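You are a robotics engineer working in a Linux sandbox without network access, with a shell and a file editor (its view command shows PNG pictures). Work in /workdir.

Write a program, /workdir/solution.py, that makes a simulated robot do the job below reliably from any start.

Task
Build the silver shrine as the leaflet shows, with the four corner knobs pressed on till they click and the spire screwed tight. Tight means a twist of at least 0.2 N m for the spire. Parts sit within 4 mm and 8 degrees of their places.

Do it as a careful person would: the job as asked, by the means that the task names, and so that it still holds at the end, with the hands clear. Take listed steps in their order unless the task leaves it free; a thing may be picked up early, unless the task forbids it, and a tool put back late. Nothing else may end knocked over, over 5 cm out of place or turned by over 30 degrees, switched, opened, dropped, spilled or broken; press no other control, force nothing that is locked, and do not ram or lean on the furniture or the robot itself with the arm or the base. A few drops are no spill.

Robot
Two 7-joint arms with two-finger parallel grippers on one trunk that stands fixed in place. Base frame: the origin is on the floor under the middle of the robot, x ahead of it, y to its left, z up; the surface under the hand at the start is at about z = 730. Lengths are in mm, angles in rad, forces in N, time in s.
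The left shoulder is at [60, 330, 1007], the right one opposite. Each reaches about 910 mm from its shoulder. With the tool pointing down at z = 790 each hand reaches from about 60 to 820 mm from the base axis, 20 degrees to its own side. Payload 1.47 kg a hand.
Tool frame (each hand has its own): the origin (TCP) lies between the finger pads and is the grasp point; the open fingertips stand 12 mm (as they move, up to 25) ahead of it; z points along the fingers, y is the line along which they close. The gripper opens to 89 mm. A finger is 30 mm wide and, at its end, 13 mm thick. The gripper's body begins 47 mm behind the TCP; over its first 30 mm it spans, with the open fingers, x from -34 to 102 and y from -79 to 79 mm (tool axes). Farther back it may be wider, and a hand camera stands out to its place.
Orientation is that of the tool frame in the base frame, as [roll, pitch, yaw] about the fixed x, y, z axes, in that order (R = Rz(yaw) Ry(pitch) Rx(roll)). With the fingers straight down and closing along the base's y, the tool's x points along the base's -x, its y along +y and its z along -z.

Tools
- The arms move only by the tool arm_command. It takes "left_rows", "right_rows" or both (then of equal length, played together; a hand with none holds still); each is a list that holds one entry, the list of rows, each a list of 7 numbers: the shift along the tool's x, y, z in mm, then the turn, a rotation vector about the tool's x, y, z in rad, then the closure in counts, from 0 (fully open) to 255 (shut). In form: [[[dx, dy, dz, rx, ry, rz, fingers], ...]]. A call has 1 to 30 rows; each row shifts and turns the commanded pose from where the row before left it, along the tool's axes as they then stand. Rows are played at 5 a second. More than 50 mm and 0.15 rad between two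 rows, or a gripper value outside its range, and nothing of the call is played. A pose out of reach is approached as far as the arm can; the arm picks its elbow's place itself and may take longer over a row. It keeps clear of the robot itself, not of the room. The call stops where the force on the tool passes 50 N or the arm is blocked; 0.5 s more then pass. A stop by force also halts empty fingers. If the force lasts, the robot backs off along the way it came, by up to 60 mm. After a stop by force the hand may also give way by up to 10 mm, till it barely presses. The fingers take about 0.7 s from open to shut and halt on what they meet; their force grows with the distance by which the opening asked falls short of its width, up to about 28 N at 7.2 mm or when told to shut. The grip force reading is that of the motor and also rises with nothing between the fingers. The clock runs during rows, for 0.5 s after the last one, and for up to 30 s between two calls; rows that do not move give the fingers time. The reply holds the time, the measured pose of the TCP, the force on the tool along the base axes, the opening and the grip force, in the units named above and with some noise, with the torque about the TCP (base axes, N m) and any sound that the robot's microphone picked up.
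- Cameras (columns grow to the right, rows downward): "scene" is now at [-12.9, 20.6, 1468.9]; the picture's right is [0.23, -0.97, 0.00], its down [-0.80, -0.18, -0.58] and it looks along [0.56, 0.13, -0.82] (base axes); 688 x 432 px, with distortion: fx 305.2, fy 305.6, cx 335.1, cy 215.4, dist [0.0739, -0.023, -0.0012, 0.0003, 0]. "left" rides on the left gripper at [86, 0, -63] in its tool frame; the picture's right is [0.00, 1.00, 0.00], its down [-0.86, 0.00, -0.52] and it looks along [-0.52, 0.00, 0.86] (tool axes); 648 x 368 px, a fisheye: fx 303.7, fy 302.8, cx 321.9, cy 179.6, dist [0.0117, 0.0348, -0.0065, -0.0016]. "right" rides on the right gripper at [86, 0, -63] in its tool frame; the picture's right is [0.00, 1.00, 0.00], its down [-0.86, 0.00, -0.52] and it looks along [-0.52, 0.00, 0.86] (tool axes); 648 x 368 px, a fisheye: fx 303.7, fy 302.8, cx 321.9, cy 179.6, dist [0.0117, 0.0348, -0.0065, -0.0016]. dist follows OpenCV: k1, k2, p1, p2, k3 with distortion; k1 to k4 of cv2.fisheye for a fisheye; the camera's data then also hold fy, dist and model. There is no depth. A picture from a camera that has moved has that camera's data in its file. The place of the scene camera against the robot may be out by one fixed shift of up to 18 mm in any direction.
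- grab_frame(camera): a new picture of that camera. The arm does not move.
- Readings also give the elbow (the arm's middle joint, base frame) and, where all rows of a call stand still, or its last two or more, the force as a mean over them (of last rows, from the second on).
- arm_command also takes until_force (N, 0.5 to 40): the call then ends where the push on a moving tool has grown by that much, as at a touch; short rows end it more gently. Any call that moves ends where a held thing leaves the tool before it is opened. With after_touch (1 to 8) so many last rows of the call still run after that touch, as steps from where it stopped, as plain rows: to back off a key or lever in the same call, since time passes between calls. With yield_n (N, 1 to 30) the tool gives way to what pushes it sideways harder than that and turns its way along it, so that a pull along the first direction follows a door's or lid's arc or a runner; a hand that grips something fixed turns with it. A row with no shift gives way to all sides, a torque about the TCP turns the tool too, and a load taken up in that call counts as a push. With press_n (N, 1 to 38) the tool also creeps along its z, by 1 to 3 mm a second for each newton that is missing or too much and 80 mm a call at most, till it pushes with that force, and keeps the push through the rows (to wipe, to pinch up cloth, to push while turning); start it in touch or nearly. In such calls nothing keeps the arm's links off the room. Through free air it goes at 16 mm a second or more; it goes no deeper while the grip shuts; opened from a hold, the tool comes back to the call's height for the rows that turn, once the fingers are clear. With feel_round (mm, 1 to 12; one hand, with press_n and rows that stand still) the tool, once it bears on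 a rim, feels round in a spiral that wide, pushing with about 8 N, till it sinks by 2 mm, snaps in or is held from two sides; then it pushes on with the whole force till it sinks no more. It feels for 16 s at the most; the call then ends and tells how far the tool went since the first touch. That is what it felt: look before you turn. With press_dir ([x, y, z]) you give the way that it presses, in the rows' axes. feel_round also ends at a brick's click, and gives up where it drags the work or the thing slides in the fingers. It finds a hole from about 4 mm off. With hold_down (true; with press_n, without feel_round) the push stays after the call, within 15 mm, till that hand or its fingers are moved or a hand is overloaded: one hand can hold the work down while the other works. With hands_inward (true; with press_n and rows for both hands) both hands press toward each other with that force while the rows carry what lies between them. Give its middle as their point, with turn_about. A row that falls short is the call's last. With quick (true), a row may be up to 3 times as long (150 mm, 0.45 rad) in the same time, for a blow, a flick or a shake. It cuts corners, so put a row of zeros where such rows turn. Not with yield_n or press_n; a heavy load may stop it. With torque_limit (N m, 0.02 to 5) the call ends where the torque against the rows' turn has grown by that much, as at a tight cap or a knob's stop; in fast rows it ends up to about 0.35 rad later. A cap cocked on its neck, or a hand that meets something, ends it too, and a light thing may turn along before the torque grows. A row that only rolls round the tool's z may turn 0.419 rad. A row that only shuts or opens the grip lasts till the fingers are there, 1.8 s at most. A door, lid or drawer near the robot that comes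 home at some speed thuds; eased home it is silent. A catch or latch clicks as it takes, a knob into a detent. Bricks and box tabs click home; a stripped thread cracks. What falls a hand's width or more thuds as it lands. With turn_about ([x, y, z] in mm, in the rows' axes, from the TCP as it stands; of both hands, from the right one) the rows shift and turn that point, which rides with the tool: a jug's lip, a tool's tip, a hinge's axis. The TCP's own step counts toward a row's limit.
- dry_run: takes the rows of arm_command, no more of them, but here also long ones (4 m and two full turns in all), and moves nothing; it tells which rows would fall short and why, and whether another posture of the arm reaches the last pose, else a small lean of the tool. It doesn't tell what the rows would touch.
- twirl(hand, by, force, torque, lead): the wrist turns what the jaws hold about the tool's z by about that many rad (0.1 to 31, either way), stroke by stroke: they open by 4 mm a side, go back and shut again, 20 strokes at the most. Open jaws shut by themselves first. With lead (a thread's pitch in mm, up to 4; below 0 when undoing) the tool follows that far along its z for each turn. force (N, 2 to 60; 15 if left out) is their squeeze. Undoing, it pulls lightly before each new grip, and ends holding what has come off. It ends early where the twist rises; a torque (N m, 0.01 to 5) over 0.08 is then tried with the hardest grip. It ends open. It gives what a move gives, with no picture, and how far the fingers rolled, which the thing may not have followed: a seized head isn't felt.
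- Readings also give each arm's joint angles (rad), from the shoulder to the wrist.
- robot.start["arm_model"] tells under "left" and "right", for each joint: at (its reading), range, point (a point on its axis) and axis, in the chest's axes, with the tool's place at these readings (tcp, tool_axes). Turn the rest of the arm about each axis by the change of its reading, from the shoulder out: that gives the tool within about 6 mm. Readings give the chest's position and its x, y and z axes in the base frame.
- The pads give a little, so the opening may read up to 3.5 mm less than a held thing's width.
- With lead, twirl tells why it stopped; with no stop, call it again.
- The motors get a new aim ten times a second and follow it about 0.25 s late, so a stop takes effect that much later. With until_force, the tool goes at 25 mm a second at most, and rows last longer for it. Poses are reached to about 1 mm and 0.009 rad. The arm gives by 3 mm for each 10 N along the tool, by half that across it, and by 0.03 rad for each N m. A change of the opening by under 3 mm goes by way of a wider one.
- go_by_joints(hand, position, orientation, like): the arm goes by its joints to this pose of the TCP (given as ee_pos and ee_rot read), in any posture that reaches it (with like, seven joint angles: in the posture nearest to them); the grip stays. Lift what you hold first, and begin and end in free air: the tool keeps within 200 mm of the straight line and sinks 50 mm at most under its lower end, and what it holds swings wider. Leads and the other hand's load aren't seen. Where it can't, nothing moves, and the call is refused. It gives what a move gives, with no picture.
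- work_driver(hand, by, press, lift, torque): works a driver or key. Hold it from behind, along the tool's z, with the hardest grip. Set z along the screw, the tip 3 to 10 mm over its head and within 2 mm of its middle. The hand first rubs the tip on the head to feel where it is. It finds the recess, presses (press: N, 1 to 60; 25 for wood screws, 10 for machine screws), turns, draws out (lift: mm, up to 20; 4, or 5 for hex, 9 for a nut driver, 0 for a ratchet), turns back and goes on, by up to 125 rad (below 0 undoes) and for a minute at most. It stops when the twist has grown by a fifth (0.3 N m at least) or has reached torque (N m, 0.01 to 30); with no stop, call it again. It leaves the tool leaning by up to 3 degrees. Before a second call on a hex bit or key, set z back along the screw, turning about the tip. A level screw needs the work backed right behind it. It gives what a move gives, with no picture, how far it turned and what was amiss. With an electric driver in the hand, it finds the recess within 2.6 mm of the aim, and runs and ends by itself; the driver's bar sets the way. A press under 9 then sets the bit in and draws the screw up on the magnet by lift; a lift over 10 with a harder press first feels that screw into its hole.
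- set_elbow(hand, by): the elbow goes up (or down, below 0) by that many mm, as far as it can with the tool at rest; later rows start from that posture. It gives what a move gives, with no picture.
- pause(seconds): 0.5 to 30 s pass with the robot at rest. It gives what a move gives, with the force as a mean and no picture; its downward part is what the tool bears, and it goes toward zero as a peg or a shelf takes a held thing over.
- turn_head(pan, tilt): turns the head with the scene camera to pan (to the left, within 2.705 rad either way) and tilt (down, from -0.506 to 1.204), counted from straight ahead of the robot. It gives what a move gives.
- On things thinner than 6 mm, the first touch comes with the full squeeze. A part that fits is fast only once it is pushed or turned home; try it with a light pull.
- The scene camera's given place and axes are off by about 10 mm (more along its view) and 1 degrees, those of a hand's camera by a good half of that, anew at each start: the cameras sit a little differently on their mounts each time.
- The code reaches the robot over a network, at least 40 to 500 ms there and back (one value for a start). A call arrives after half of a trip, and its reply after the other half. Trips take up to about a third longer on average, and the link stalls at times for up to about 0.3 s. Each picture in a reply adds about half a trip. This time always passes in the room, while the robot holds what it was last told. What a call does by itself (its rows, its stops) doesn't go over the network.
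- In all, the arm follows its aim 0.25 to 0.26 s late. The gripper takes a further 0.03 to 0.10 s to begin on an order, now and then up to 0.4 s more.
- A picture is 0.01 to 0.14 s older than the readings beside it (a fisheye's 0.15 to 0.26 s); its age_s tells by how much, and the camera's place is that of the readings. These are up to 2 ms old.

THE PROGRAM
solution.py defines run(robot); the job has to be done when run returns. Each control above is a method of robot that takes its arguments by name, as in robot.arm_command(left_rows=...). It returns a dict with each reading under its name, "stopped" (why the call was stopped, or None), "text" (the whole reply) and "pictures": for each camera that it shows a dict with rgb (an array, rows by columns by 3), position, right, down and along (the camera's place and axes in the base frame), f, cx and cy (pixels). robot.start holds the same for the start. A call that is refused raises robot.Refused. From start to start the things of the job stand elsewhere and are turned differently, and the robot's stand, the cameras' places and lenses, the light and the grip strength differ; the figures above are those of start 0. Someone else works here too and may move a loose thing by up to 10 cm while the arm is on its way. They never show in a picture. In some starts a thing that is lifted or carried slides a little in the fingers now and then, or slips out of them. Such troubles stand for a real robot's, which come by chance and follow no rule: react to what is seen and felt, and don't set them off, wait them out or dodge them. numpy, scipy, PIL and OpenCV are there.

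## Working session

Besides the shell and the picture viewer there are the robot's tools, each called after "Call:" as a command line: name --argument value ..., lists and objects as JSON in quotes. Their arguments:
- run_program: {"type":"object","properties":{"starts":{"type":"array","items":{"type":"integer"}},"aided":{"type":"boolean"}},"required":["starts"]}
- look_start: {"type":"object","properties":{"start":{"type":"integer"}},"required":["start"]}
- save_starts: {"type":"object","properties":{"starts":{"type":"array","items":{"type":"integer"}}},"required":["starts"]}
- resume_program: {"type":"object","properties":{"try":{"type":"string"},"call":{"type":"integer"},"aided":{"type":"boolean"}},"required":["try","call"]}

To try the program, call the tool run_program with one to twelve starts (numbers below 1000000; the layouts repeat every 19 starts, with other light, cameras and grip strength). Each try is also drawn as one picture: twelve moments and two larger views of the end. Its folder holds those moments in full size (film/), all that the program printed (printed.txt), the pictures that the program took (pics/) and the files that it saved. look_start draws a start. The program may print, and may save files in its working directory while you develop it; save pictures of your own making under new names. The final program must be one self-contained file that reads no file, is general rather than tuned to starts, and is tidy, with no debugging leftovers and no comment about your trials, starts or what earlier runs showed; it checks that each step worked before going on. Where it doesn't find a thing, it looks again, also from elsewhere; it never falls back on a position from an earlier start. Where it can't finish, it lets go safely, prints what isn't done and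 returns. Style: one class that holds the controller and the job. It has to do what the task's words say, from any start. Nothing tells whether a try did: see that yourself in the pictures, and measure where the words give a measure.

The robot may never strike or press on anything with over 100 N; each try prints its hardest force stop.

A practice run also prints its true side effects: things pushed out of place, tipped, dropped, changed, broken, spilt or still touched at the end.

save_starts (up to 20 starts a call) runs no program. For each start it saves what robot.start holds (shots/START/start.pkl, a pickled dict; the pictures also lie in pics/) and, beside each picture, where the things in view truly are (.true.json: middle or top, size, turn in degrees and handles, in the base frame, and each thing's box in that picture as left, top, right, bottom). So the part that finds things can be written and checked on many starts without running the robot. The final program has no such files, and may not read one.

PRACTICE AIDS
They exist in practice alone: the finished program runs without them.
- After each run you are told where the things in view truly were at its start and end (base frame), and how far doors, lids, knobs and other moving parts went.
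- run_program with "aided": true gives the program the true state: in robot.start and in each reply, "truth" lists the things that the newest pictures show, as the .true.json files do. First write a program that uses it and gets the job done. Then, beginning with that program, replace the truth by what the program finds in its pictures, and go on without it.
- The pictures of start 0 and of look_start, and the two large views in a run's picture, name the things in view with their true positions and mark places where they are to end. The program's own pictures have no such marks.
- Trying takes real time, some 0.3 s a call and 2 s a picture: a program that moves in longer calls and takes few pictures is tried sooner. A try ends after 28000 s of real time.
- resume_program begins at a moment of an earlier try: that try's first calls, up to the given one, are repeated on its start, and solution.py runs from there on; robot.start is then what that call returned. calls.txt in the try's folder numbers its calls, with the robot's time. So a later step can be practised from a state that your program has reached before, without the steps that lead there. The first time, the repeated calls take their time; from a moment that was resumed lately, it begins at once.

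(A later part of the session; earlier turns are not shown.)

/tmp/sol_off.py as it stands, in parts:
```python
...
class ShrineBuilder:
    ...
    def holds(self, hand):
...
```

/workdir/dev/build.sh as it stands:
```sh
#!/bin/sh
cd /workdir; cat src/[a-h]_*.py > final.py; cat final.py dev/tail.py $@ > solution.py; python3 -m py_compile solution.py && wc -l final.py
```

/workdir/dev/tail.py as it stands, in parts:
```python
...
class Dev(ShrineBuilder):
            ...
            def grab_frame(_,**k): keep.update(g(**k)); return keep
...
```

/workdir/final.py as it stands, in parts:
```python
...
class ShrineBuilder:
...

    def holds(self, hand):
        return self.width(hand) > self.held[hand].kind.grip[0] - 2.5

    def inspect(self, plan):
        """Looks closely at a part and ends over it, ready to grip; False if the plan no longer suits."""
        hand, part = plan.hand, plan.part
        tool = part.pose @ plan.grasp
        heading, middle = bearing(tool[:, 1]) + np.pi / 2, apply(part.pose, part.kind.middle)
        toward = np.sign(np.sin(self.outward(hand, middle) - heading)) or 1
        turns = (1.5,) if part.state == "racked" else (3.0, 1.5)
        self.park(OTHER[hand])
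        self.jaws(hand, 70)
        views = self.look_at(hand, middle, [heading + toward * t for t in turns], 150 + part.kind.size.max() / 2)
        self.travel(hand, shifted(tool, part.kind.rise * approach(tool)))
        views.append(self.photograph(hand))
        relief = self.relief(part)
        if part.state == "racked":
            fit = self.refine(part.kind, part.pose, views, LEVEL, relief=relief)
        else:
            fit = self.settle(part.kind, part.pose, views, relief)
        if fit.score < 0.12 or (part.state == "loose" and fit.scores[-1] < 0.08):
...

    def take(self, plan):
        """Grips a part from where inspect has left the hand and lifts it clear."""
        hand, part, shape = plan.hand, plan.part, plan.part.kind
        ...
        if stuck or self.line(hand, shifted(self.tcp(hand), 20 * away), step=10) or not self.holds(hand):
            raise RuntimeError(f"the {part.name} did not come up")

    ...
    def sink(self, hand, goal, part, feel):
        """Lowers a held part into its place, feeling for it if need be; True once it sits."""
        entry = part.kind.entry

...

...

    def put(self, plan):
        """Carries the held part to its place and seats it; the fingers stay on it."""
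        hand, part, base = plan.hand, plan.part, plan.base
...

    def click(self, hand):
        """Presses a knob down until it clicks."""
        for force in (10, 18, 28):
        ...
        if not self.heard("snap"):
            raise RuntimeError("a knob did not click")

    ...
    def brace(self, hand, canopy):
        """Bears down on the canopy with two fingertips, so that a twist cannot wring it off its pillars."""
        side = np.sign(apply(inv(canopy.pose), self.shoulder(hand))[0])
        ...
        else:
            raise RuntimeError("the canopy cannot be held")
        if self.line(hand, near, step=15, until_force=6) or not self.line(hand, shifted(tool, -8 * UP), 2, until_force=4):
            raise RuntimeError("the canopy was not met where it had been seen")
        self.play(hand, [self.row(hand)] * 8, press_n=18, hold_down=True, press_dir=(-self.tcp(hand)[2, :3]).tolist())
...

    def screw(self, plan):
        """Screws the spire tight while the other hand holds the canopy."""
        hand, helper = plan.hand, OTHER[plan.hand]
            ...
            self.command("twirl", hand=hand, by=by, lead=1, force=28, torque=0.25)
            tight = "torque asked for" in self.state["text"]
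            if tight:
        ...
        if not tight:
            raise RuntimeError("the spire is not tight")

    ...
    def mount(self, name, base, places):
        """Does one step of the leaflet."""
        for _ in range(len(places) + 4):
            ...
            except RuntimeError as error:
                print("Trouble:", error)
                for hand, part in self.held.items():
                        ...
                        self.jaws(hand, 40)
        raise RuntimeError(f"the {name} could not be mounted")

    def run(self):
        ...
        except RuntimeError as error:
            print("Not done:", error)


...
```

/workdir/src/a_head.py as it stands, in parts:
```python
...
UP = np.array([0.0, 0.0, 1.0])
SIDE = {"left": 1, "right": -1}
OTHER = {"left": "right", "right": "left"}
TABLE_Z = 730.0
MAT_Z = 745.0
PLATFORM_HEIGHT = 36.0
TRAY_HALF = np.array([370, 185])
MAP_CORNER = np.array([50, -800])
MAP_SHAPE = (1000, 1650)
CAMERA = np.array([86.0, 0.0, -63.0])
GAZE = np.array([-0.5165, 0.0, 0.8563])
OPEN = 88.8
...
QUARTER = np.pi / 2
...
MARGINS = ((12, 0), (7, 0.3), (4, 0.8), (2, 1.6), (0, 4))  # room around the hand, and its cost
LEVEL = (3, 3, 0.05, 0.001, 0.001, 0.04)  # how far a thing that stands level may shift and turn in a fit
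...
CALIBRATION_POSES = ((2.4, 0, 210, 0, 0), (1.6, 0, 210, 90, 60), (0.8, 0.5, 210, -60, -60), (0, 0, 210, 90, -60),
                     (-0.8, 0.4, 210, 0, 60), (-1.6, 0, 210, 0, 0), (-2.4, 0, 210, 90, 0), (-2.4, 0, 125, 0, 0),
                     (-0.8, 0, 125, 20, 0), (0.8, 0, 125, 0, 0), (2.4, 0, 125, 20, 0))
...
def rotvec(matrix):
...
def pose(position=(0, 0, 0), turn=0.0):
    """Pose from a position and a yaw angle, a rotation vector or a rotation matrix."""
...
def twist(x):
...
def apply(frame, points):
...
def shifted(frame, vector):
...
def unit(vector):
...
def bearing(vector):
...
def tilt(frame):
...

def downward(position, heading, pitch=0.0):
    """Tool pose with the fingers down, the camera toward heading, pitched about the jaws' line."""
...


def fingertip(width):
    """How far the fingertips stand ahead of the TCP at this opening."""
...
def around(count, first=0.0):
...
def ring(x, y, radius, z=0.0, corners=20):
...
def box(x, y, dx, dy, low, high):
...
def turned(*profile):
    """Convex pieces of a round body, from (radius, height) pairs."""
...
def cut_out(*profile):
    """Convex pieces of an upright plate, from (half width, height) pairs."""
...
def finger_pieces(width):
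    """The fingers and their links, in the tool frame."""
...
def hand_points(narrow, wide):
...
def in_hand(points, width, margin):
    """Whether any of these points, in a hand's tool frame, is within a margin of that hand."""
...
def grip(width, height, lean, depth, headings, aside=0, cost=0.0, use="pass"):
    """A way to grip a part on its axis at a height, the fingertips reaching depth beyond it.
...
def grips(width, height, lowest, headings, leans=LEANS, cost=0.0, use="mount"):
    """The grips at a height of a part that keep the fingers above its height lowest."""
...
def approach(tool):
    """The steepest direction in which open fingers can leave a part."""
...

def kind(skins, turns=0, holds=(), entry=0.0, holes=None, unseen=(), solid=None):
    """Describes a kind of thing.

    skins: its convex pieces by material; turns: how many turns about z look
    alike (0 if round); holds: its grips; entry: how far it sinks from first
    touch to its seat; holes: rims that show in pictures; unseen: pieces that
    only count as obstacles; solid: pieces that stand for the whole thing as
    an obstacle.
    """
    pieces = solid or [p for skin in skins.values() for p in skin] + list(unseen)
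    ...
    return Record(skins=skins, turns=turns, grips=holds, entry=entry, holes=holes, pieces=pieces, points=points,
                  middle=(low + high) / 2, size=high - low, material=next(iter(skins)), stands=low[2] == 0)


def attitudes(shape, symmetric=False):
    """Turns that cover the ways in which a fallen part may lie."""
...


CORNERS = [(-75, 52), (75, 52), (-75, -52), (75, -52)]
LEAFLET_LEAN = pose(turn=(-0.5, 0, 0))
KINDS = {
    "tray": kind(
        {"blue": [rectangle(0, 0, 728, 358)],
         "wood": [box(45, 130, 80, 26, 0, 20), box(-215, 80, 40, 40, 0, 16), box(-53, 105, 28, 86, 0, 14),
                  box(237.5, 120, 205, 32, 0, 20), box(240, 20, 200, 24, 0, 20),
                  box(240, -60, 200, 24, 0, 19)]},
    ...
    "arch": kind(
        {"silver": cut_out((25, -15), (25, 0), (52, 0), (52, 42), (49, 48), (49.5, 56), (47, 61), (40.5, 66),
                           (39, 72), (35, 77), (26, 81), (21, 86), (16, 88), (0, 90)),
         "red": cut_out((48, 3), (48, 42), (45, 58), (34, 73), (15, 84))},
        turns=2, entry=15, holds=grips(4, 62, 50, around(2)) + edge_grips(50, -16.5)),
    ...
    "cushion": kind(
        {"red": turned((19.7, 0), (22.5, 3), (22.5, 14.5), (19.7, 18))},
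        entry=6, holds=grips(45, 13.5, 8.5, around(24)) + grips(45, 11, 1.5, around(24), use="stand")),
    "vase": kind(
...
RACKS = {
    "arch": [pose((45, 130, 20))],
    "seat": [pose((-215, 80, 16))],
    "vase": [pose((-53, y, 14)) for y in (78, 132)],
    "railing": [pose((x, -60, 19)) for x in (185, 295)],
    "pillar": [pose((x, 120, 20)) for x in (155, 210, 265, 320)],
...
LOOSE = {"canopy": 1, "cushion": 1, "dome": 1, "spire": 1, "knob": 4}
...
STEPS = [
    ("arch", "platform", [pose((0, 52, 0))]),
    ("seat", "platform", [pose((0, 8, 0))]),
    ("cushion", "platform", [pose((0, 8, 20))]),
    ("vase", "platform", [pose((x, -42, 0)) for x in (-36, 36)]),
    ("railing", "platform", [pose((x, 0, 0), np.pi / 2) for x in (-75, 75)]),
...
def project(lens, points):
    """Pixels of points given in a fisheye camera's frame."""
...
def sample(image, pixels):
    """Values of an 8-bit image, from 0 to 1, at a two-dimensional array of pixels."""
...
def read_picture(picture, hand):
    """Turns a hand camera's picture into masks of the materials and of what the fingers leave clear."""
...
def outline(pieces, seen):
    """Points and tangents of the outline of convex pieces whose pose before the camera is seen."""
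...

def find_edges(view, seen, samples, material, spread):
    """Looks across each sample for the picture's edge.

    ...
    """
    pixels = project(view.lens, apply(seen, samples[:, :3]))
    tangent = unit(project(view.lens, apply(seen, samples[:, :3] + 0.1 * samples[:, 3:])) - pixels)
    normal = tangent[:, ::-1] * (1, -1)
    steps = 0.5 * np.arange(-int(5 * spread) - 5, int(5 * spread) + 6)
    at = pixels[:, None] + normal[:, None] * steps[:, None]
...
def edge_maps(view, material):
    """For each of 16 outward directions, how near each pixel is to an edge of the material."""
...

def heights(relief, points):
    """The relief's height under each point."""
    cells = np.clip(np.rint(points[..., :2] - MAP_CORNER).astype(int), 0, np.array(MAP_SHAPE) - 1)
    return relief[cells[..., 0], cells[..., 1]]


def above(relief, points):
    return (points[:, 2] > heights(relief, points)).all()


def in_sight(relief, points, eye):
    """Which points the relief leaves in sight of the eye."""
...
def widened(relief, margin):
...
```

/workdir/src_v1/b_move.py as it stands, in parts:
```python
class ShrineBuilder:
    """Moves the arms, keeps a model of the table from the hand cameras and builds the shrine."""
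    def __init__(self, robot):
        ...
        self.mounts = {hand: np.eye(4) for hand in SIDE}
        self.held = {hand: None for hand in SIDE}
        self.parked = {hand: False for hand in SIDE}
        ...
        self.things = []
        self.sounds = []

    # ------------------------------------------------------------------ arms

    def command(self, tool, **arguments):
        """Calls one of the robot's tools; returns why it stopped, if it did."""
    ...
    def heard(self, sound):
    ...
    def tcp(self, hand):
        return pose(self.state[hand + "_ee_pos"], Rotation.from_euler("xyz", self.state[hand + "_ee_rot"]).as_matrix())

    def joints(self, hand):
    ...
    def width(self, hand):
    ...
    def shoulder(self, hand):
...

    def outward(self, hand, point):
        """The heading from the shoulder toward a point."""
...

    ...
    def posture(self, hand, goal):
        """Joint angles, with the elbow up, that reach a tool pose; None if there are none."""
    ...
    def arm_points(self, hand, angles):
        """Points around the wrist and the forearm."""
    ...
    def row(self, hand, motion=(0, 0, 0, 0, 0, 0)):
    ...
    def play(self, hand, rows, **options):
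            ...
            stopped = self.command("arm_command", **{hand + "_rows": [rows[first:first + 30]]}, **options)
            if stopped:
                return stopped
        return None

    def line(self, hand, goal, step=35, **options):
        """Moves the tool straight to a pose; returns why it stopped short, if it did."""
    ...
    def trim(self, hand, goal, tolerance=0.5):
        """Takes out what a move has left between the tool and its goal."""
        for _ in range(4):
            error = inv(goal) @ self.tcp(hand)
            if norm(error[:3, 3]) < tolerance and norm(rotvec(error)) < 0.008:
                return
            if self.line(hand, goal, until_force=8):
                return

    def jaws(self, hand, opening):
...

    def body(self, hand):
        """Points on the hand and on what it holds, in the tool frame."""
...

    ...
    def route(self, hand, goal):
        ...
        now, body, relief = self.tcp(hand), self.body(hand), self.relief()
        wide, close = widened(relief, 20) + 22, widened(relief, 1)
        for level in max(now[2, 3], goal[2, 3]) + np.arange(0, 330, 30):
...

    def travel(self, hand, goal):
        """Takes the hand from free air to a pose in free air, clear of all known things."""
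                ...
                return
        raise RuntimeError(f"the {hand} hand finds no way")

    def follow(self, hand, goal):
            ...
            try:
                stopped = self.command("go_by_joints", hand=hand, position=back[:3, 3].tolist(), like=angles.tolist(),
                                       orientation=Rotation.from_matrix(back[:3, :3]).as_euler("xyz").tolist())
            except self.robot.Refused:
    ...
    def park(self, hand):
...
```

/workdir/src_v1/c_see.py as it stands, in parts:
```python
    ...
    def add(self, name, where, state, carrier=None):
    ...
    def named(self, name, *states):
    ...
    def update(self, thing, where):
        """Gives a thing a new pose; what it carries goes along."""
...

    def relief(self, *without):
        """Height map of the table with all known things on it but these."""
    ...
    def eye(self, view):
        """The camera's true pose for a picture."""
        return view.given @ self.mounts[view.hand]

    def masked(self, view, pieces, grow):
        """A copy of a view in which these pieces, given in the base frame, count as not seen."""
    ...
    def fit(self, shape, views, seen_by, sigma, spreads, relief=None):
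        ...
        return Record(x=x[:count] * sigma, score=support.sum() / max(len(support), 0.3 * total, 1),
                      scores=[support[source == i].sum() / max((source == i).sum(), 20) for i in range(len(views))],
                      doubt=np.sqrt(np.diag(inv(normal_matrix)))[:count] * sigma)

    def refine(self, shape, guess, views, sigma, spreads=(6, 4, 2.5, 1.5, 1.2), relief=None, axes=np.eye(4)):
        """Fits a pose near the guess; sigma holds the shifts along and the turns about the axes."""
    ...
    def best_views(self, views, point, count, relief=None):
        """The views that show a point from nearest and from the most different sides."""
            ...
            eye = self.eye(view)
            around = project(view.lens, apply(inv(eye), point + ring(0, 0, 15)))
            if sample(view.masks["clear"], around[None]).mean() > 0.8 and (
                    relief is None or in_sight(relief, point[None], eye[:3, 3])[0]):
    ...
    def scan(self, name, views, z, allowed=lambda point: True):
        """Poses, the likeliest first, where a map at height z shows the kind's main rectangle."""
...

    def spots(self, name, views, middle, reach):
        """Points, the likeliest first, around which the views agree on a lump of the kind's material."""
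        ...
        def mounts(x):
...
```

View /tmp/a.png

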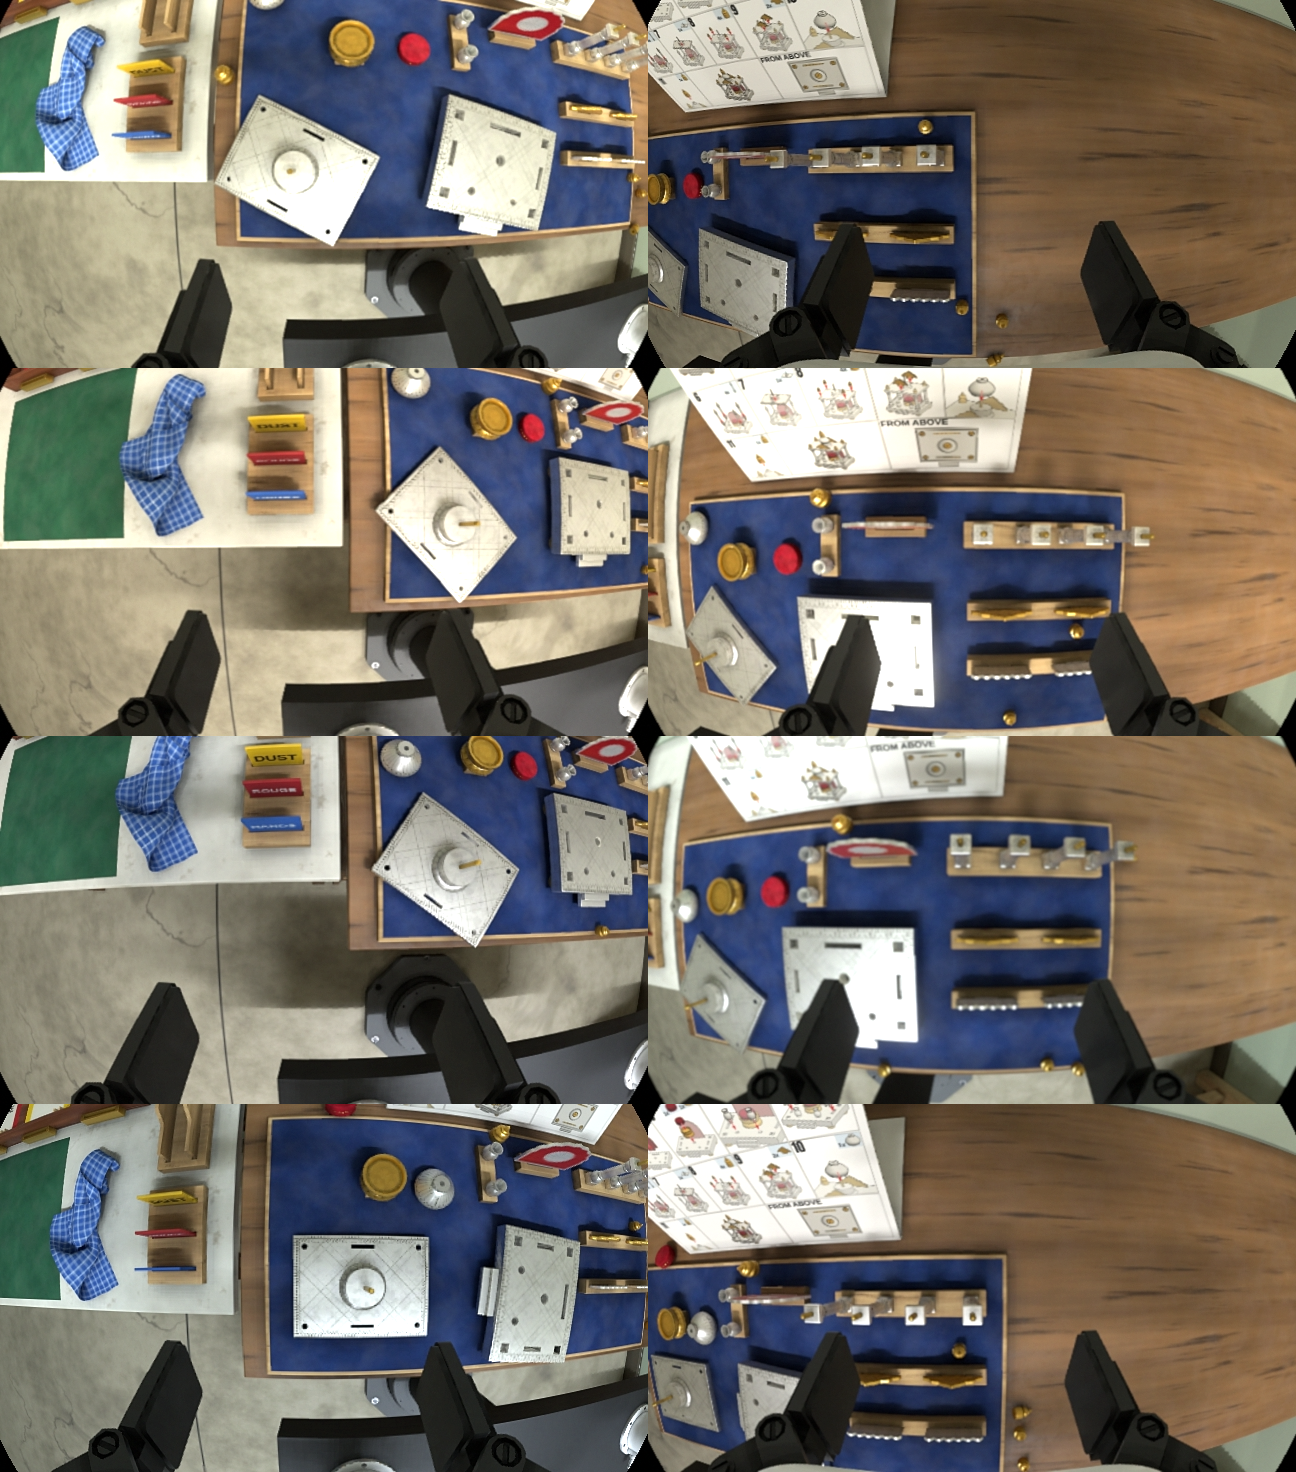

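```bash
cd /workdir && python3 - <<'E'
import re
p='src/a_head.py'; s=open(p).read()
old=s[s.index('def attitudes('):s.index('CORNERS = [')]
new='''def attitudes(shape):
    """Turns that cover the ways in which a loose part may lie."""
    count = int(np.clip(0.4 * shape.size.max(), 16, 48))
    leanings = [(lean, 0) for lean in np.linspace(0, np.pi, 9)]
    if shape.turns and shape.stands:
        leanings = list(itertools.product((0, 0.25), around(count) / 2))
    elif shape.turns:
        leanings = leanings[2:7] + [(QUARTER, spin) for spin in (-0.45, 0.45)]
    return [pose(turn=yaw) @ pose(turn=(lean, 0, 0)) @ pose(turn=spin) for lean, spin in leanings
            for yaw in around(max(1, int(count * np.sin(lean))))]


'''
s=s.replace(old,new)
s=s.replace('''def kind(skins, turns=0, holds=(), entry=0.0, holes=None, unseen=(), solid=None):
    """Describes a kind of thing.

    skins: its convex pieces by material; turns: how many turns about z look
    alike (0 if round); holds: its grips; entry: how far it sinks from first
    touch to its seat; holes: rims that show in pictures; unseen: pieces that
    only count as obstacles; solid: pieces that stand for the whole thing as
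    an obstacle.
    """''','''def slant(tools):
    """A cost for how far tool poses are from pointing down."""
    angle = np.arccos(np.clip(-tools[..., 2, 2], -1, 1))
    return np.where(angle < 1.8, 3 * angle + angle ** 2, np.inf)


def kind(skins, turns=0, holds=(), entry=0.0, holes=None, unseen=(), solid=None, reversible=False):
    """Describes a kind of thing.

    skins: its convex pieces by material; turns: how many turns about z look
    alike (0 if round); holds: its grips; entry: how far it sinks from first
    touch to its seat; holes: rims that show in pictures; unseen: pieces that
    only count as obstacles; solid: pieces that stand for the whole thing as
    an obstacle; reversible: whether it is the same upside down.
    """''')
s=s.replace('''material=next(iter(skins)), stands=low[2] == 0)''','''material=next(iter(skins)), stands=low[2] == 0,
                  reversible=reversible)''')
s=s.replace('''        {"silver": cut_out((25, -15), (25, 0), (52, 0), (52, 42), (49, 48), (49.5, 56), (47, 61), (40.5, 66),
                           (39, 72), (35, 77), (26, 81), (21, 86), (16, 88), (0, 90)),
         "red": cut_out((48, 3), (48, 42), (45, 58), (34, 73), (15, 84))},''','''        {"red": cut_out((48, 3), (48, 42), (45, 58), (34, 73), (15, 84)),
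         "silver": cut_out((25, -15), (25, 0), (52, 0), (52, 42), (49, 48), (49.5, 56), (47, 61), (40.5, 66),
                           (39, 72), (35, 77), (26, 81), (21, 86), (16, 88), (0, 90))},''')
s=s.replace('''        {"red": turned((19.7, 0), (22.5, 3), (22.5, 14.5), (19.7, 18))},
''','''        {"red": turned((19.7, 0), (22.5, 3), (22.5, 14.5), (19.7, 18))}, reversible=True,
''')
s=s.replace('''KINDS = {
''','''KINDS = {
    "trunk": kind({"none": [box(60, 330, 150, 150, 0, 1060), box(60, -330, 150, 150, 0, 1060),
                            box(0, 0, 110, 180, 0, 1500)]}),
''')
open(p,'w').write(s)

p='src/b_move.py'; s=open(p).read()
s=s.replace('''        self.held = {hand''','''        self.offsets = {hand: np.zeros(3) for hand in SIDE}
        self.held = {hand''',1)
s=s.replace('''        self.sounds = []
''','''        self.sounds = []
        self.postures = {}
        self.snags = []
''',1)
s=s.replace('''        return pose(self.state[hand + "_ee_pos"], Rotation.from_euler("xyz", self.state[hand + "_ee_rot"]).as_matrix())
''','''        return pose(self.state[hand + "_ee_pos"] + self.offsets[hand],
                    Rotation.from_euler("xyz", self.state[hand + "_ee_rot"]).as_matrix())
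''')
s=s.replace('''    def outward(self''','''    def nearest(self, point):
        return min(SIDE, key=lambda hand: norm(point - self.shoulder(hand)))

    def outward(self''')
s=s.replace('''        """Takes out what a move has left between the tool and its goal."""
        for _ in range(4):
            error = inv(goal) @ self.tcp(hand)
            if norm(error[:3, 3]) < tolerance and norm(rotvec(error)) < 0.008:
                return
            if self.line(hand, goal, until_force=8):
                return
''','''        """Takes out what a move has left between the tool and its goal; False if much of it stays."""
        for _ in range(4):
            if near(self.tcp(hand), goal, tolerance, 0.008) or self.line(hand, goal, until_force=8):
                break
        return near(self.tcp(hand), goal, 3, 0.05)
''')
s=s.replace('''wide, close = widened(relief, 20) + 22, widened(relief, 1)''','''wide, close = np.maximum(widened(relief, 20) + 22, MAT_Z + 48), widened(relief, 1)''')
s=s.replace('''        raise RuntimeError(f"the {hand} hand finds no way")''','''        self.snags.append((hand, goal))
        raise RuntimeError(f"the {hand} hand finds no way")''')
s=s.replace('''                stopped = self.command("go_by_joints", hand=hand, position=back[:3, 3].tolist(), like=angles.tolist(),
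''','''                stopped = self.command("go_by_joints", hand=hand, like=angles.tolist(),
                                       position=(back[:3, 3] - self.offsets[hand]).tolist(),
''')
s=s.replace('''        if stopped:
            raise RuntimeError(f"the {hand} hand was stopped on its way: {stopped}")
''','''        if stopped:
            raise RuntimeError(f"the {hand} hand was stopped on its way: {stopped}")
        if self.held[hand] and not self.holds(hand):
            raise RuntimeError(f"the {self.held[hand].name} slipped out")
''')
s=s.replace('''    def body(self''','''    def holds(self, hand):
        return self.width(hand) > self.held[hand].grip.width - 2.5

    def body(self''')
open(p,'w').write(s)

p='src/a_head.py'; s=open(p).read()
s=s.replace('''def downward(''','''def near(first, second, distance, angle):
    return norm((first - second)[:3, 3]) < distance and norm(rotvec(inv(first) @ second)) < angle


def levelled(frame, z):
    return pose((*frame[:2, 3], z), bearing(frame[:, 0]))


def downward(''',1)
s=s.replace('''def above(relief''','''def resting(relief, spots, points):
    """The spots, raised or lowered till a body with these points about each rests on the relief."""
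    return np.c_[spots[:, :2], (heights(relief, spots[:, None] + points) - points[:, 2]).max(1)]


def above(relief''',1)
open(p,'w').write(s)

p='src/c_see.py'; s=open(p).read()
s=s.replace('''    def relief(self''','''    def centre(self, thing):
        return apply(thing.pose, thing.kind.middle)

    def deck(self):
        """The plate that is uppermost on the shrine."""
        return (self.named("canopy", "mounted") or [self.platform])[0]

    def relief(self''',1)
s=s.replace('''        return view.given @ self.mounts[view.hand]''','''        return shifted(view.given, self.offsets[view.hand]) @ self.mounts[view.hand]''')
s=s.replace('''                      scores=[support[source == i].sum() / max((source == i).sum(), 20) for i in range(len(views))],
                      doubt=np.sqrt(np.diag(inv(normal_matrix)))[:count] * sigma)''','''                      scores=[support[source == i].mean() if (source == i).sum() > 20 else np.nan
                              for i in range(len(views))])''')
s=s.replace('''            around = project(view.lens, apply(inv(eye), point + ring(0, 0, 15)))
            if sample(view.masks["clear"], around[None]).mean() > 0.8 and (''','''            circle = project(view.lens, apply(inv(eye), point + ring(0, 0, 15)))
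            if sample(view.masks["clear"], circle[None]).mean() > 0.8 and (''')
old=s[s.index('    def spots('):]
new='''    def spots(self, shape, views, middle, reach):
        """Points, the likeliest first, around which the views agree on an unknown lump of the shape's material."""
        step = 3
        x, y = np.meshgrid(*[np.arange(m - r, m + r, step) for m, r in zip(middle, reach)], indexing="ij")
        floor, size = heights(self.relief(), np.stack([x, y], -1)), np.median(shape.size) / step
        known = [apply(t.pose, piece) for t in self.things if t.state not in ("held", "lost")
                 for piece in t.kind.skins.get(shape.material, [])]
        views = [self.masked(view, known, 3) for view in views]
        levels, responses = np.arange(TABLE_Z + 8, self.deck().pose[2, 3] + 40, 7), []
        for z in levels:
            votes = self.votes(views, shape.material, np.stack([x, y, np.full(x.shape, z)], -1))
            lump = cv2.GaussianBlur(votes, (0, 0), size / 4) - 0.7 * cv2.GaussianBlur(votes, (0, 0), size)
            responses.append(lump * (z > floor + 1) * (z < floor + 36))
        response, z = np.max(responses, 0), levels[np.argmax(responses, 0)]
        peaks = np.argwhere((response == cv2.dilate(response, np.ones((7, 7)))) & (response > 0.12))
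        return [np.array([x[i, j], y[i, j], z[i, j]]) for i, j in sorted(peaks, key=lambda p: -response[p[0], p[1]])]

    def recognise(self, shape, point, reach, views, relief):
        """Poses, the likeliest first, in which a part that rests near a point matches the pictures' edges."""
        grid = np.mgrid[-reach:reach:3.0, -reach:reach:3.0, :1].reshape(3, -1).T
        grid = point + grid[norm(grid, axis=1) < reach]
        maps = [edge_maps(view, shape.material) * (view.masks["clear"] > 0) for view in views]
        offers = []
        for attitude in attitudes(shape):
            centred = attitude @ pose(-shape.middle)
            spots, score = resting(relief, grid, apply(centred, shape.points)), 0
            for view, edges in zip(views, maps):
                before = inv(self.eye(view))
                seen = before @ shifted(centred, point)
                samples = outline(shape.skins[shape.material], seen)
                samples = samples[::len(samples) // 48 + 1]
                normals = crossings(view, seen, samples)[2]
                directions = np.rint(bearing(normals.T) * 8 / np.pi).astype(int) % 16
                pixels = project(view.lens, np.float32(apply(before, spots[:, None] + apply(centred, samples[:, :3]))))
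                pixels = np.clip(np.rint(pixels).astype(int), 0, np.array(edges.shape[:0:-1]) - 1)
                score = score + edges[directions, pixels[..., 1], pixels[..., 0]].sum(1) / max(len(samples), 1)
            offers.append((score.max(), shifted(centred, spots[score.argmax()])))
        return [where for _, where in sorted(offers, key=lambda offer: -offer[0])]

    def fit_with_mounts(self, shape, guess, views, spreads, apart=0.0):
        """Fits a level thing's place with the errors of the cameras' mounts and of the arms against each other."""
        def errors(x, hand):
            return SIDE[hand] * np.r_[x[4:6], 0], self.mounts[hand] @ twist(x[6:12] if hand == "left" else x[12:])

        def seen_by(x, view):
            offset, mount = errors(x, view.hand)
            return inv(shifted(view.given, offset) @ mount) @ guess @ pose(x[:3], x[3])

        sigma = [10, 10, 0.1, 0.05, apart, apart] + 2 * [5, 5, 5, 0.006, 0.006, 0.006]
        result = self.fit(shape, views, seen_by, sigma, spreads)
        result.pose = guess @ pose(result.x[:3], result.x[3])
        result.offsets, result.mounts = ({hand: errors(result.x, hand)[i] for hand in SIDE} for i in (0, 1))
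        return result

'''
s=s.replace(old,new)
open(p,'w').write(s)

p='src/a_head.py'; s=open(p).read()
s=s.replace('''def find_edges(view''','''def crossings(view, seen, samples):
    """The pixels of an outline's samples, and its tangents and outward normals there."""
    pixels = project(view.lens, apply(seen, samples[:, :3]))
    tangent = unit(project(view.lens, apply(seen, samples[:, :3] + 0.1 * samples[:, 3:])) - pixels)
    return pixels, tangent, tangent[:, ::-1] * (1, -1)


def find_edges(view''')
s=s.replace('''    pixels = project(view.lens, apply(seen, samples[:, :3]))
    tangent = unit(project(view.lens, apply(seen, samples[:, :3] + 0.1 * samples[:, 3:])) - pixels)
    normal = tangent[:, ::-1] * (1, -1)
    steps''','''    pixels, tangent, normal = crossings(view, seen, samples)
    steps''')
open(p,'w').write(s)
E
cat > src/d_find.py <<'E'
    # --------------------------------------------------------------- finding

    def photograph(self, hand):
        self.command("pause", seconds=0.5)
        view = read_picture(self.robot.grab_frame(camera=hand)["pictures"][hand], hand)
        view.hands = [apply(self.tcp(h), piece) for h in SIDE for piece in finger_pieces(min(self.width(h), OPEN))]
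        view.hands += [apply(self.tcp(h) @ part.hold, piece) for h, part in self.held.items() if part
                       for piece in part.kind.pieces]
        return self.masked(view, view.hands, 4) if self.calibrated else view

    def viewpoint(self, hand, point, heading, distance):
        """A tool pose, clear and in reach, whose camera sees the point from about that side and distance."""
        body, relief = self.body(hand), self.relief()
        wide, mark = widened(relief, 20) + 25, np.r_[point[:2], max(point[2], heights(relief, point))]
        options = itertools.product((0, 0.3, -0.3, 0.6, -0.6, 1.0, -1.0), (0, 0.35, -0.3, 0.65), (0, 40, 80, 140, 200))
        for turn, pitch, more in sorted(options, key=lambda o: abs(o[0]) + abs(o[1]) + o[2] / 150):
            frame = downward(point, heading + turn, pitch) @ pose(-CAMERA - (distance + more) * GAZE)
            if (above(wide, apply(frame, body)) and in_sight(relief, mark[None], apply(frame, CAMERA))[0]
                    and self.strain(hand, frame, relief) < np.inf):
                return frame
        return None

    def look_at(self, hand, point, turns, distance):
        """Pictures of a point from several sides, which are counted from the side away from the shoulder."""
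        self.park(OTHER[hand])
        if self.held[hand] is None and self.opening[hand] < 70:
            self.jaws(hand, 70)
        views = []
        for turn in turns:
            frame = self.viewpoint(hand, point, self.outward(hand, point) + turn, distance)
            if frame is not None and self.follow(hand, frame):
                views.append(self.photograph(hand))
        return views

    def survey(self, turn=0.0):
        """Pictures of the whole table from high above."""
        views = []
        for hand, spots in (("left", ((400, 380, -0.3), (600, 280, 0.3), (480, 120, 0))),
                            ("right", ((480, -50, 0), (600, -230, -0.3), (400, -330, 0.3)))):
            self.park(OTHER[hand])
            if self.held[hand] is None and self.opening[hand] < OPEN:
                self.jaws(hand, OPEN)
            for x, y, heading in spots:
                if self.follow(hand, downward((x, y, MAT_Z), heading + turn, 0.5) @ pose(-CAMERA - 430 * GAZE)):
                    views.append(self.photograph(hand))
        return views

    def on_tray(self, point, margin):
        return (abs(apply(inv(self.tray.pose), point)[:2]) < TRAY_HALF + margin).all()

    def locate_plate(self, name, views, z, *without):
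        """The best fit of the platform or the canopy with its top at height z, or None."""
        shape, relief = KINDS[name], self.relief(*without) if self.calibrated else None
        others = [t.pose for t in self.things if t.name in ("platform", "canopy") and t.state == "loose"
                  and not any(t is w for w in without)]
        fits = []
        for guess in self.scan(name, views, z, lambda p: self.on_tray(p, 20)
                               and all(norm(p[:2] - other[:2, 3]) > 100 for other in others)):
            best = self.best_views(views, apply(guess, shape.middle), 6)
            fits += [self.refine(shape, guess @ pose((0, y, 0)), best, (10, 10, 0.5, 0.003, 0.003, 0.08),
                                 (14, 8, 5, 3, 2, 1.5), relief) for y in (-12, 12) if best]
        fit = max(fits, key=lambda f: f.score, default=None)
        return fit if fit and fit.score > 0.15 else None

    def explore(self):
        """Finds the tray and the platform, calibrates the cameras on them and finds all else."""
        for turn in (0, 0.5, -0.5):
            views = self.survey(turn)
            fits = [self.fit_with_mounts(KINDS["tray"], guess, views, (16, 10, 6, 4, 2.5, 1.5))
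                    for guess in self.scan("tray", views, MAT_Z)[:2]]
            tray = max(fits, key=lambda f: f.score, default=None)
            if tray is None or tray.score < 0.25:
                continue
            self.things, self.mounts = [], tray.mounts
            self.add("trunk", np.eye(4), "fixed")
            self.tray = self.add("tray", tray.pose, "fixed")
            for name, places in RACKS.items():
                for place in places:
                    self.add(name, tray.pose @ place, "racked", self.tray)
            self.add("leaflet", self.locate_leaflet(views), "fixed")
            platform = self.locate_plate("platform", views, MAT_Z + PLATFORM_HEIGHT)
            if platform is None:
                continue
            self.platform = self.add("platform", platform.pose, "loose")
            close = self.calibrate()
            if close:
                self.update(self.tray, self.refine(KINDS["tray"], tray.pose,
                                                   [self.masked(view, view.hands, 4) for view in views], LEVEL,
                                                   relief=self.relief(self.tray)).pose)
                for name, count in LOOSE.items():
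                    for _ in range(count):
                        self.add(name, None, "lost")
                self.find_lost([self.masked(view, view.hands, 4) for view in views + close])
                return
        raise RuntimeError("the tray or the platform was not found")

    def locate_leaflet(self, views):
        """The leaflet stands behind the tray."""
        fits = [self.refine(KINDS["leaflet"], self.tray.pose @ pose((x, 220, TABLE_Z - MAT_Z)), views,
                            (30, 15, 0.01, 0.001, 0.001, 0.06), (20, 12, 8, 5, 3, 2)) for x in (-80, -20, 40, 100)]
        return max(fits, key=lambda f: f.score).pose

    def calibrate(self):
        """Finds how both cameras sit, from pictures of the platform; returns these, or None."""
        middle, views = self.platform.pose[:3, 3], []
        for hand in ("right", "left"):
            self.park(OTHER[hand])
            for turn, pitch, height, ahead, aside in CALIBRATION_POSES:
                frame = downward(middle + height * UP, self.outward(hand, middle) + SIDE[hand] * turn, pitch)
                frame = shifted(frame, (frame[:3, 0] * (ahead - 90 * pitch) + frame[:3, 1] * aside) * (1, 1, 0))
                if self.posture(hand, frame) is not None and self.follow(hand, frame):
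                    views.append(self.photograph(hand))
        fit = self.fit_with_mounts(KINDS["platform"], self.platform.pose, views, (14, 9, 6, 4, 2.5, 1.5, 1.2, 1.2), 1)
        if np.nanmin(fit.scores) < 0.08 or fit.score < 0.2:
            return None
        self.mounts, self.offsets, self.calibrated = fit.mounts, fit.offsets, True
        self.update(self.platform, fit.pose)
        return views

    def move_shrine(self, where, share=1.0):
        """Moves the model of the shrine that share of the way to where its deck was seen."""
        deck = self.deck()
        change = inv(deck.pose) @ levelled(where, deck.pose[2, 3])
        moved = deck.pose @ pose(share * change[:3, 3], share * bearing(change[:, 0]))
        self.update(self.platform, moved @ inv(deck.pose) @ self.platform.pose)

    def track_shrine(self, views):
        """Finds the shrine near where it was; False if the pictures do not show it there."""
        deck = self.deck()
        relief = self.relief(deck)
        fit = max((self.refine(deck.kind, deck.pose, views, (5, 5, 0.4, 0.002, 0.002, 0.04), spreads, relief)
                   for spreads in ((2.5, 1.5, 1.2), (6, 4, 2.5, 1.5, 1.2), (14, 9, 6, 4, 2.5, 1.5, 1.2))),
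                  key=lambda f: f.score)
        if fit.score > 0.2:
            self.move_shrine(fit.pose)
        return fit.score > 0.2

    def measure_shrine(self, hand, views=()):
        """Measures where the shrine stands, going on to more pictures if need be; returns the pictures."""
        deck = self.deck()
        views = list(views) + self.look_at(hand, deck.pose[:3, 3], (0,) if views else (-1.2, 1.2), 250)
        for turn in (0, 0.5, -0.5):
            if views and self.track_shrine(views):
                return views
            views = self.survey(turn)
            top = deck.pose[2, 3] + deck.kind.pieces[0][:, 2].max()
            fit = self.locate_plate(deck.name, views, top, self.platform, *[t for t in self.things
                                                                            if t.state == "mounted"])
            if fit:
                flipped = (fit.pose[:3, 0] @ deck.pose[:3, 0] < 0) and deck.kind.turns == 2
                self.move_shrine(fit.pose @ pose(turn=np.pi * flipped))
            views = self.look_at(hand, deck.pose[:3, 3], (-1.5, 0, 1.5), 250)
        raise RuntimeError(f"the {deck.name} was not found again")

    def settle(self, shape, guess, views, relief, spreads=(6, 4, 2.5, 1.5, 1.2)):
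        """Fits a loose part freely; if it may stand upright on what is under it, it is taken to."""
        fit = self.refine(shape, guess, views, (4, 4, 4, 0.15, 0.15, 0.15), spreads, relief)
        if shape.reversible and tilt(fit.pose) > QUARTER:
            fit.pose = fit.pose @ pose(2 * shape.middle, (np.pi, 0, 0))
        if tilt(fit.pose) < 0.25 and shape.stands:
            floor = np.median(heights(relief, fit.pose[:3, 3] + ring(0, 0, 2)))
            level = self.refine(shape, levelled(fit.pose @ pose(shape.middle), floor), views, LEVEL,
                                (4, 2.5, 1.5, 1.2), relief)
            if level.score > 0.85 * fit.score:
                return level
        return fit

    def identify(self, shape, point, views, relief, tries, reach=0):
        """The best fit of a kind of part to a lump seen near a point, however it may lie."""
        views = self.best_views(views, np.r_[point[:2], max(point[2], heights(relief, point)) + 5], 5, relief)
        if len(views) < 2:
            return Record(score=0)
        reach = max(reach, 8 + 0.1 * shape.size.max() + 0.4 * (shape.size.max() - np.median(shape.size)))
        guesses = self.recognise(shape, point, reach, views[:3], relief)[:tries]
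        fit = max((self.settle(shape, guess, views, relief) for guess in guesses), key=lambda f: f.score)
        if not shape.turns:
            fit.pose = pose(fit.pose[:3, 3], bearing(fit.pose[:, 2])) @ pose(turn=(0, tilt(fit.pose), 0))
        return fit

    def find_lost(self, views):
        """Finds in these pictures what it can of the parts whose place is not known."""
        for canopy in self.named("canopy", "lost"):
            fit = self.locate_plate("canopy", views, MAT_Z + 12)
            if fit:
                canopy.pose, canopy.state = fit.pose, "loose"
        for material in ("red", "silver", "gold"):
            lost = [t for t in self.things if t.state == "lost" and t.kind.material == material]
            if not lost:
                continue
            names, relief, offers = sorted({t.name for t in lost}), self.relief(), []
            smallest = min((t.kind for t in lost), key=lambda shape: shape.size.prod())
            for point in self.spots(smallest, views, self.tray.pose[:2, 3] + (20, -30), (240, 440))[:len(lost) + 4]:
                offers += [(name, self.identify(KINDS[name], point, views, relief, 2)) for name in names]
            for name, fit in sorted(offers, key=lambda offer: -offer[1].score):
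                parts = self.named(name, "lost")
                if parts and fit.score > 0.15 and self.vacant(apply(fit.pose, KINDS[name].middle)):
                    parts[0].pose, parts[0].state = fit.pose, "seen"

    def vacant(self, point):
        """Whether no known part has its middle at this point."""
        return all(norm(self.centre(t) - point) > 14 for t in self.things if t.state not in ("held", "lost"))

    def examine(self, part):
        """Looks at a part from close by and from three sides, to see just how it lies."""
        point = self.centre(part)
        hand = self.nearest(point)
        views = self.look_at(hand, point, (-1.9, 0, 1.9), 150 + part.kind.size.max() / 2)
        fit = self.identify(part.kind, point, views, self.relief(part), 6)
        part.state = "lost"
        if fit.score > 0.15 and self.vacant(apply(fit.pose, part.kind.middle)):
            part.pose, part.state = fit.pose, "loose"

    def seek(self, part, turn):
        """Looks for a lost part around where it was last, then all over the table."""
        views = []
        if part.pose is not None:
            point = np.r_[self.centre(part)[:2], MAT_Z + 20]
            views = self.look_at(self.nearest(point), point, turn + np.array([-2.2, -0.7, 0.7, 2.2]), 280)
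            self.find_lost(views)
        if part.state == "lost":
            self.find_lost(views + self.survey(turn))

E
cat > src/e_plan.py <<'E'
    # -------------------------------------------------------------- planning

    def crowding(self, reliefs, tool, narrow, wide):
        """A cost for how near the hand comes to things on its way to a pose; infinite if it touches."""
        points = apply(tool, hand_points(narrow, min(wide, OPEN)))
        if approach(tool)[2] < 0.995:
            points = np.vstack([points, points[::2] + 20 * approach(tool)])
        allowance = 0.15 * (points[:, 2] - points[:, 2].min())
        cells, least = cell_of(points), np.inf
        for relief, (margin, cost) in zip(reliefs[::-1], MARGINS[::-1]):
            if (points[:, 2] - np.minimum(margin, allowance) < relief[cells] + 0.5).any():
                break
            least = cost
        return least

    def strain(self, hand, tool, relief):
        """A cost for how near to its limits the arm is at a tool pose; infinite if it cannot be there."""
        key = (hand, *np.rint(tool[:3, 3] / 8), *np.rint(30 * tool[:3, 1:3].ravel()))
        if key not in self.postures:
            self.postures[key] = self.posture(hand, tool)
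        angles = self.postures[key]
        if angles is None or not above(relief, self.arm_points(hand, angles)):
            return np.inf
        snags = sum(hand == other and near(tool, where, 45, 0.3) for other, where in self.snags)
        return (0.1 * abs(angles[6]) + 3 * max(0, abs(angles[6]) - 2.5) + 4 * max(0, 0.85 - angles[3])
                + 2 * max(0, 0.5 - abs(angles[5])) + 3 * snags)

    def rater(self, shape, ends, parts):
        """A function that rates a grip, by its number, on a part at one of these poses.

        The parts stand at the first of the poses. The function returns each
        hand's cost by heading, and the spare opening to use by heading.
        """
        @functools.lru_cache(None)
        def reliefs(index):
            relief = self.relief(*parts[index:index + 1])
            return [widened(relief, margin) for margin, _ in MARGINS]

        @functools.lru_cache(None)
        def rate(end, number):
            hold, maps = shape.grips[number], reliefs(min(end, len(parts)))
            tools = ends[end] @ hold.tools
            costs, spares = np.full((2, len(tools)), np.inf), np.zeros(len(tools))
            corners = np.vstack(finger_pieces(hold.width))
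            for i, tool in enumerate(tools):
                if slant(tool) == np.inf or not above(maps[-1], apply(tool, corners)):
                    continue
                cost, spares[i] = min((self.crowding(maps, tool, hold.width, hold.width + spare) + extra, spare)
                                      for spare, extra in ((18, 0), (8, 0.6)))
                if cost < np.inf:
                    costs[:, i] = [cost + slant(tool) + self.strain(hand, tool, maps[0])
                                   + self.strain(hand, shifted(tool, 50 * approach(tool)), maps[0]) for hand in SIDE]
            return costs, spares

        return rate

    def plan_carry(self, parts, base, places, uses):
        """Chooses which part one hand carries to which place next, and how; None if none can."""
        shape = parts[0].kind
        ends = [part.pose for part in parts] + [base.pose @ place for place in places]
        rate, plans, costs = self.rater(shape, ends, parts), {}, np.full((len(parts), len(places)), 1e3)
        for i, j in np.ndindex(costs.shape):
            bounds = [hold.cost + slant(ends[i] @ hold.tools).min() + slant(ends[len(parts) + j] @ hold.tools).min()
                      if hold.use in uses else np.inf for hold in shape.grips]
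            for number in np.argsort(bounds):
                if bounds[number] > costs[i, j] - 0.4:
                    break
                hold, (taking, spares) = shape.grips[number], rate(i, number)
                if bounds[number] - slant(ends[i] @ hold.tools).min() + taking.min() > costs[i, j] - 0.2:
                    continue
                putting, rooms = rate(len(parts) + j, number)
                turn = hold.headings[:, None] - hold.headings
                total = hold.cost + taking[:, :, None] + putting[:, None] + mismatch(shape, turn)
                h, a, b = np.unravel_index(total.argmin(), total.shape)
                if total[h, a, b] < costs[i, j]:
                    costs[i, j], hand = total[h, a, b], list(SIDE)[h]
                    plans[i, j] = Record(part=parts[i], base=base, place=places[j], cost=costs[i, j], meeting=None,
                                         target=places[j] @ pose(turn=turn[b, a]),
                                         take=Record(hand=hand, grip=hold, tool=hold.tools[a], spare=spares[a]),
                                         put=Record(hand=hand, grip=hold, tool=hold.tools[a], spare=rooms[b]))
        return plans.get(min(zip(*linear_sum_assignment(costs)), key=lambda pair: costs[pair]))

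    def stations(self, shape):
        """The roomiest places on the mat, in the tray's frame, where a part could be stood."""
        free = (abs(self.relief() - self.tray.pose[2, 3]) < 1)[::4, ::4]
        room = 4 * cv2.distanceTransform(np.uint8(free), cv2.DIST_L2, 5)
        places = []
        while len(places) < 4 and room.max() > shape.size[0] / 2 + 12:
            i, j = np.unravel_index(room.argmax(), room.shape)
            places.append(inv(self.tray.pose) @ pose((*(MAP_CORNER + (4 * i, 4 * j)), self.tray.pose[2, 3])))
            cv2.circle(room, (int(j), int(i)), 25, 0, -1)
        return places

    def meeting(self, take, put):
        """A pose in the air where both hands can grip a part at once in these ways; None if there is none."""
        gap = inv(take.tool) @ put.tool
        points = hand_points(put.grip.width, put.grip.width + put.spare)[::2]
        if any(in_hand(apply(pose((0, 0, a)) @ gap @ pose((0, 0, -b)), points), take.grip.width, 3)
               for a, b in ((0, 0), (0, 25), (25, 0), (0, 50), (50, 0))):
            return None
        across = unit(take.tool[:3, 2] - put.tool[:3, 2])
        aligned = pose(turn=Rotation.align_vectors([(0, -SIDE[take.hand], 0)], [across])[0].as_matrix())
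        relief = widened(self.relief(), 20) + 25
        for z, y in itertools.product((900, 970, 1040, 1110), (0, 100, -100)):
            offers = []
            for roll in around(12):
                where = pose((430, y, z), (0, roll, 0)) @ aligned
                tools = [(move.hand, where @ move.tool @ pose((0, 0, -back))) for move in (take, put) for back in (0, 80)]
                if all(slant(tool) < np.inf and above(relief, apply(tool, points)) for _, tool in tools):
                    offers.append((sum(self.strain(hand, tool, relief) + slant(tool) for hand, tool in tools), where))
            cost, where = min(offers, key=lambda offer: offer[0], default=(np.inf, None))
            if cost < np.inf:
                return where
        return None

    def plan_handover(self, part, base, places):
        """Chooses how one hand takes a part and gives it to the other, which mounts it; None if they cannot."""
        shape = part.kind
        rate = self.rater(shape, [part.pose] + [base.pose @ place for place in places], [part])
        takes, puts = [], []
        for (number, hold), (h, hand) in itertools.product(enumerate(shape.grips), enumerate(SIDE)):
            costs, spares = rate(0, number)
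            takes += [Record(hand=hand, grip=hold, tool=hold.tools[a], spare=spares[a], cost=hold.cost + costs[h, a])
                      for a in np.argsort(costs[h])[:2] if costs[h, a] < np.inf]
            for j in range(len(places)) if hold.use == "mount" and abs(hold.lean) < 0.5 else ():
                costs, spares = rate(1 + j, number)
                b = costs[h].argmin()
                puts += [Record(hand=hand, grip=hold, tool=tool, spare=spares[b], cost=hold.cost + costs[h, b],
                                place=places[j], turn=hold.headings[b] - heading)
                         for tool, heading in zip(hold.tools, hold.headings)
                         if costs[h, b] + mismatch(shape, hold.headings[b] - heading) < np.inf]
        pairs = [(take, put) for take in takes for put in puts if take.hand != put.hand
                 and take.tool[:3, 2] @ put.tool[:3, 2] < 0.3]
        for take, put in sorted(pairs, key=lambda pair: pair[0].cost + pair[1].cost)[:1500]:
            where = self.meeting(take, put)
            if where is not None:
                return Record(part=part, base=base, place=put.place, cost=take.cost + put.cost, meeting=where,
                              target=put.place @ pose(turn=put.turn), take=take, put=put)
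        return None

    def plan(self, parts, base, places):
        """The next move of one of the parts: to its place if it can go there, else to where it can be regripped."""
        plan = self.plan_carry(parts, base, places, ("mount",))
        stations = self.stations(parts[0].kind) if parts[0].kind.stands and plan is None else []
        for part in parts:
            if plan is None and stations:
                plan = self.plan_carry([part], self.tray, stations, ("mount", "stand"))
            plan = plan or self.plan_handover(part, base, places)
        return plan

E
cat > src/f_job.py <<'E'
    # -------------------------------------------------------------- handling

    def rise(self, part, tool):
        """How far the hand must go from a part for the fingers to be well over it."""
        top = apply(part.pose, part.kind.points)[:, 2].max()
        return max(50, top + 15 - apply(tool, np.vstack(finger_pieces(18)))[:, 2].min())

    def inspect(self, plan):
        """Looks closely at a part and ends over it, ready to grip; False if the plan no longer suits."""
        hand, part = plan.take.hand, plan.part
        tool, middle = part.pose @ plan.take.tool, self.centre(part)
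        side = np.angle(np.exp(1j * (bearing(tool[:, 1]) + QUARTER - self.outward(hand, middle))))
        turns = side - np.copysign((1.5,) if part.state == "racked" else (3.0, 1.5), side)
        views = self.look_at(hand, middle, turns, 150 + part.kind.size.max() / 2)
        self.travel(hand, shifted(tool, self.rise(part, tool) * approach(tool)))
        views.append(self.photograph(hand))
        relief = self.relief(part)
        if part.state == "racked":
            fit = max((self.refine(part.kind, part.pose, views, LEVEL, spreads, relief)
                       for spreads in ((2.5, 1.5, 1.2), (6, 4, 2.5, 1.5, 1.2))), key=lambda f: f.score)
        else:
            fit = self.settle(part.kind, part.pose, views, relief)
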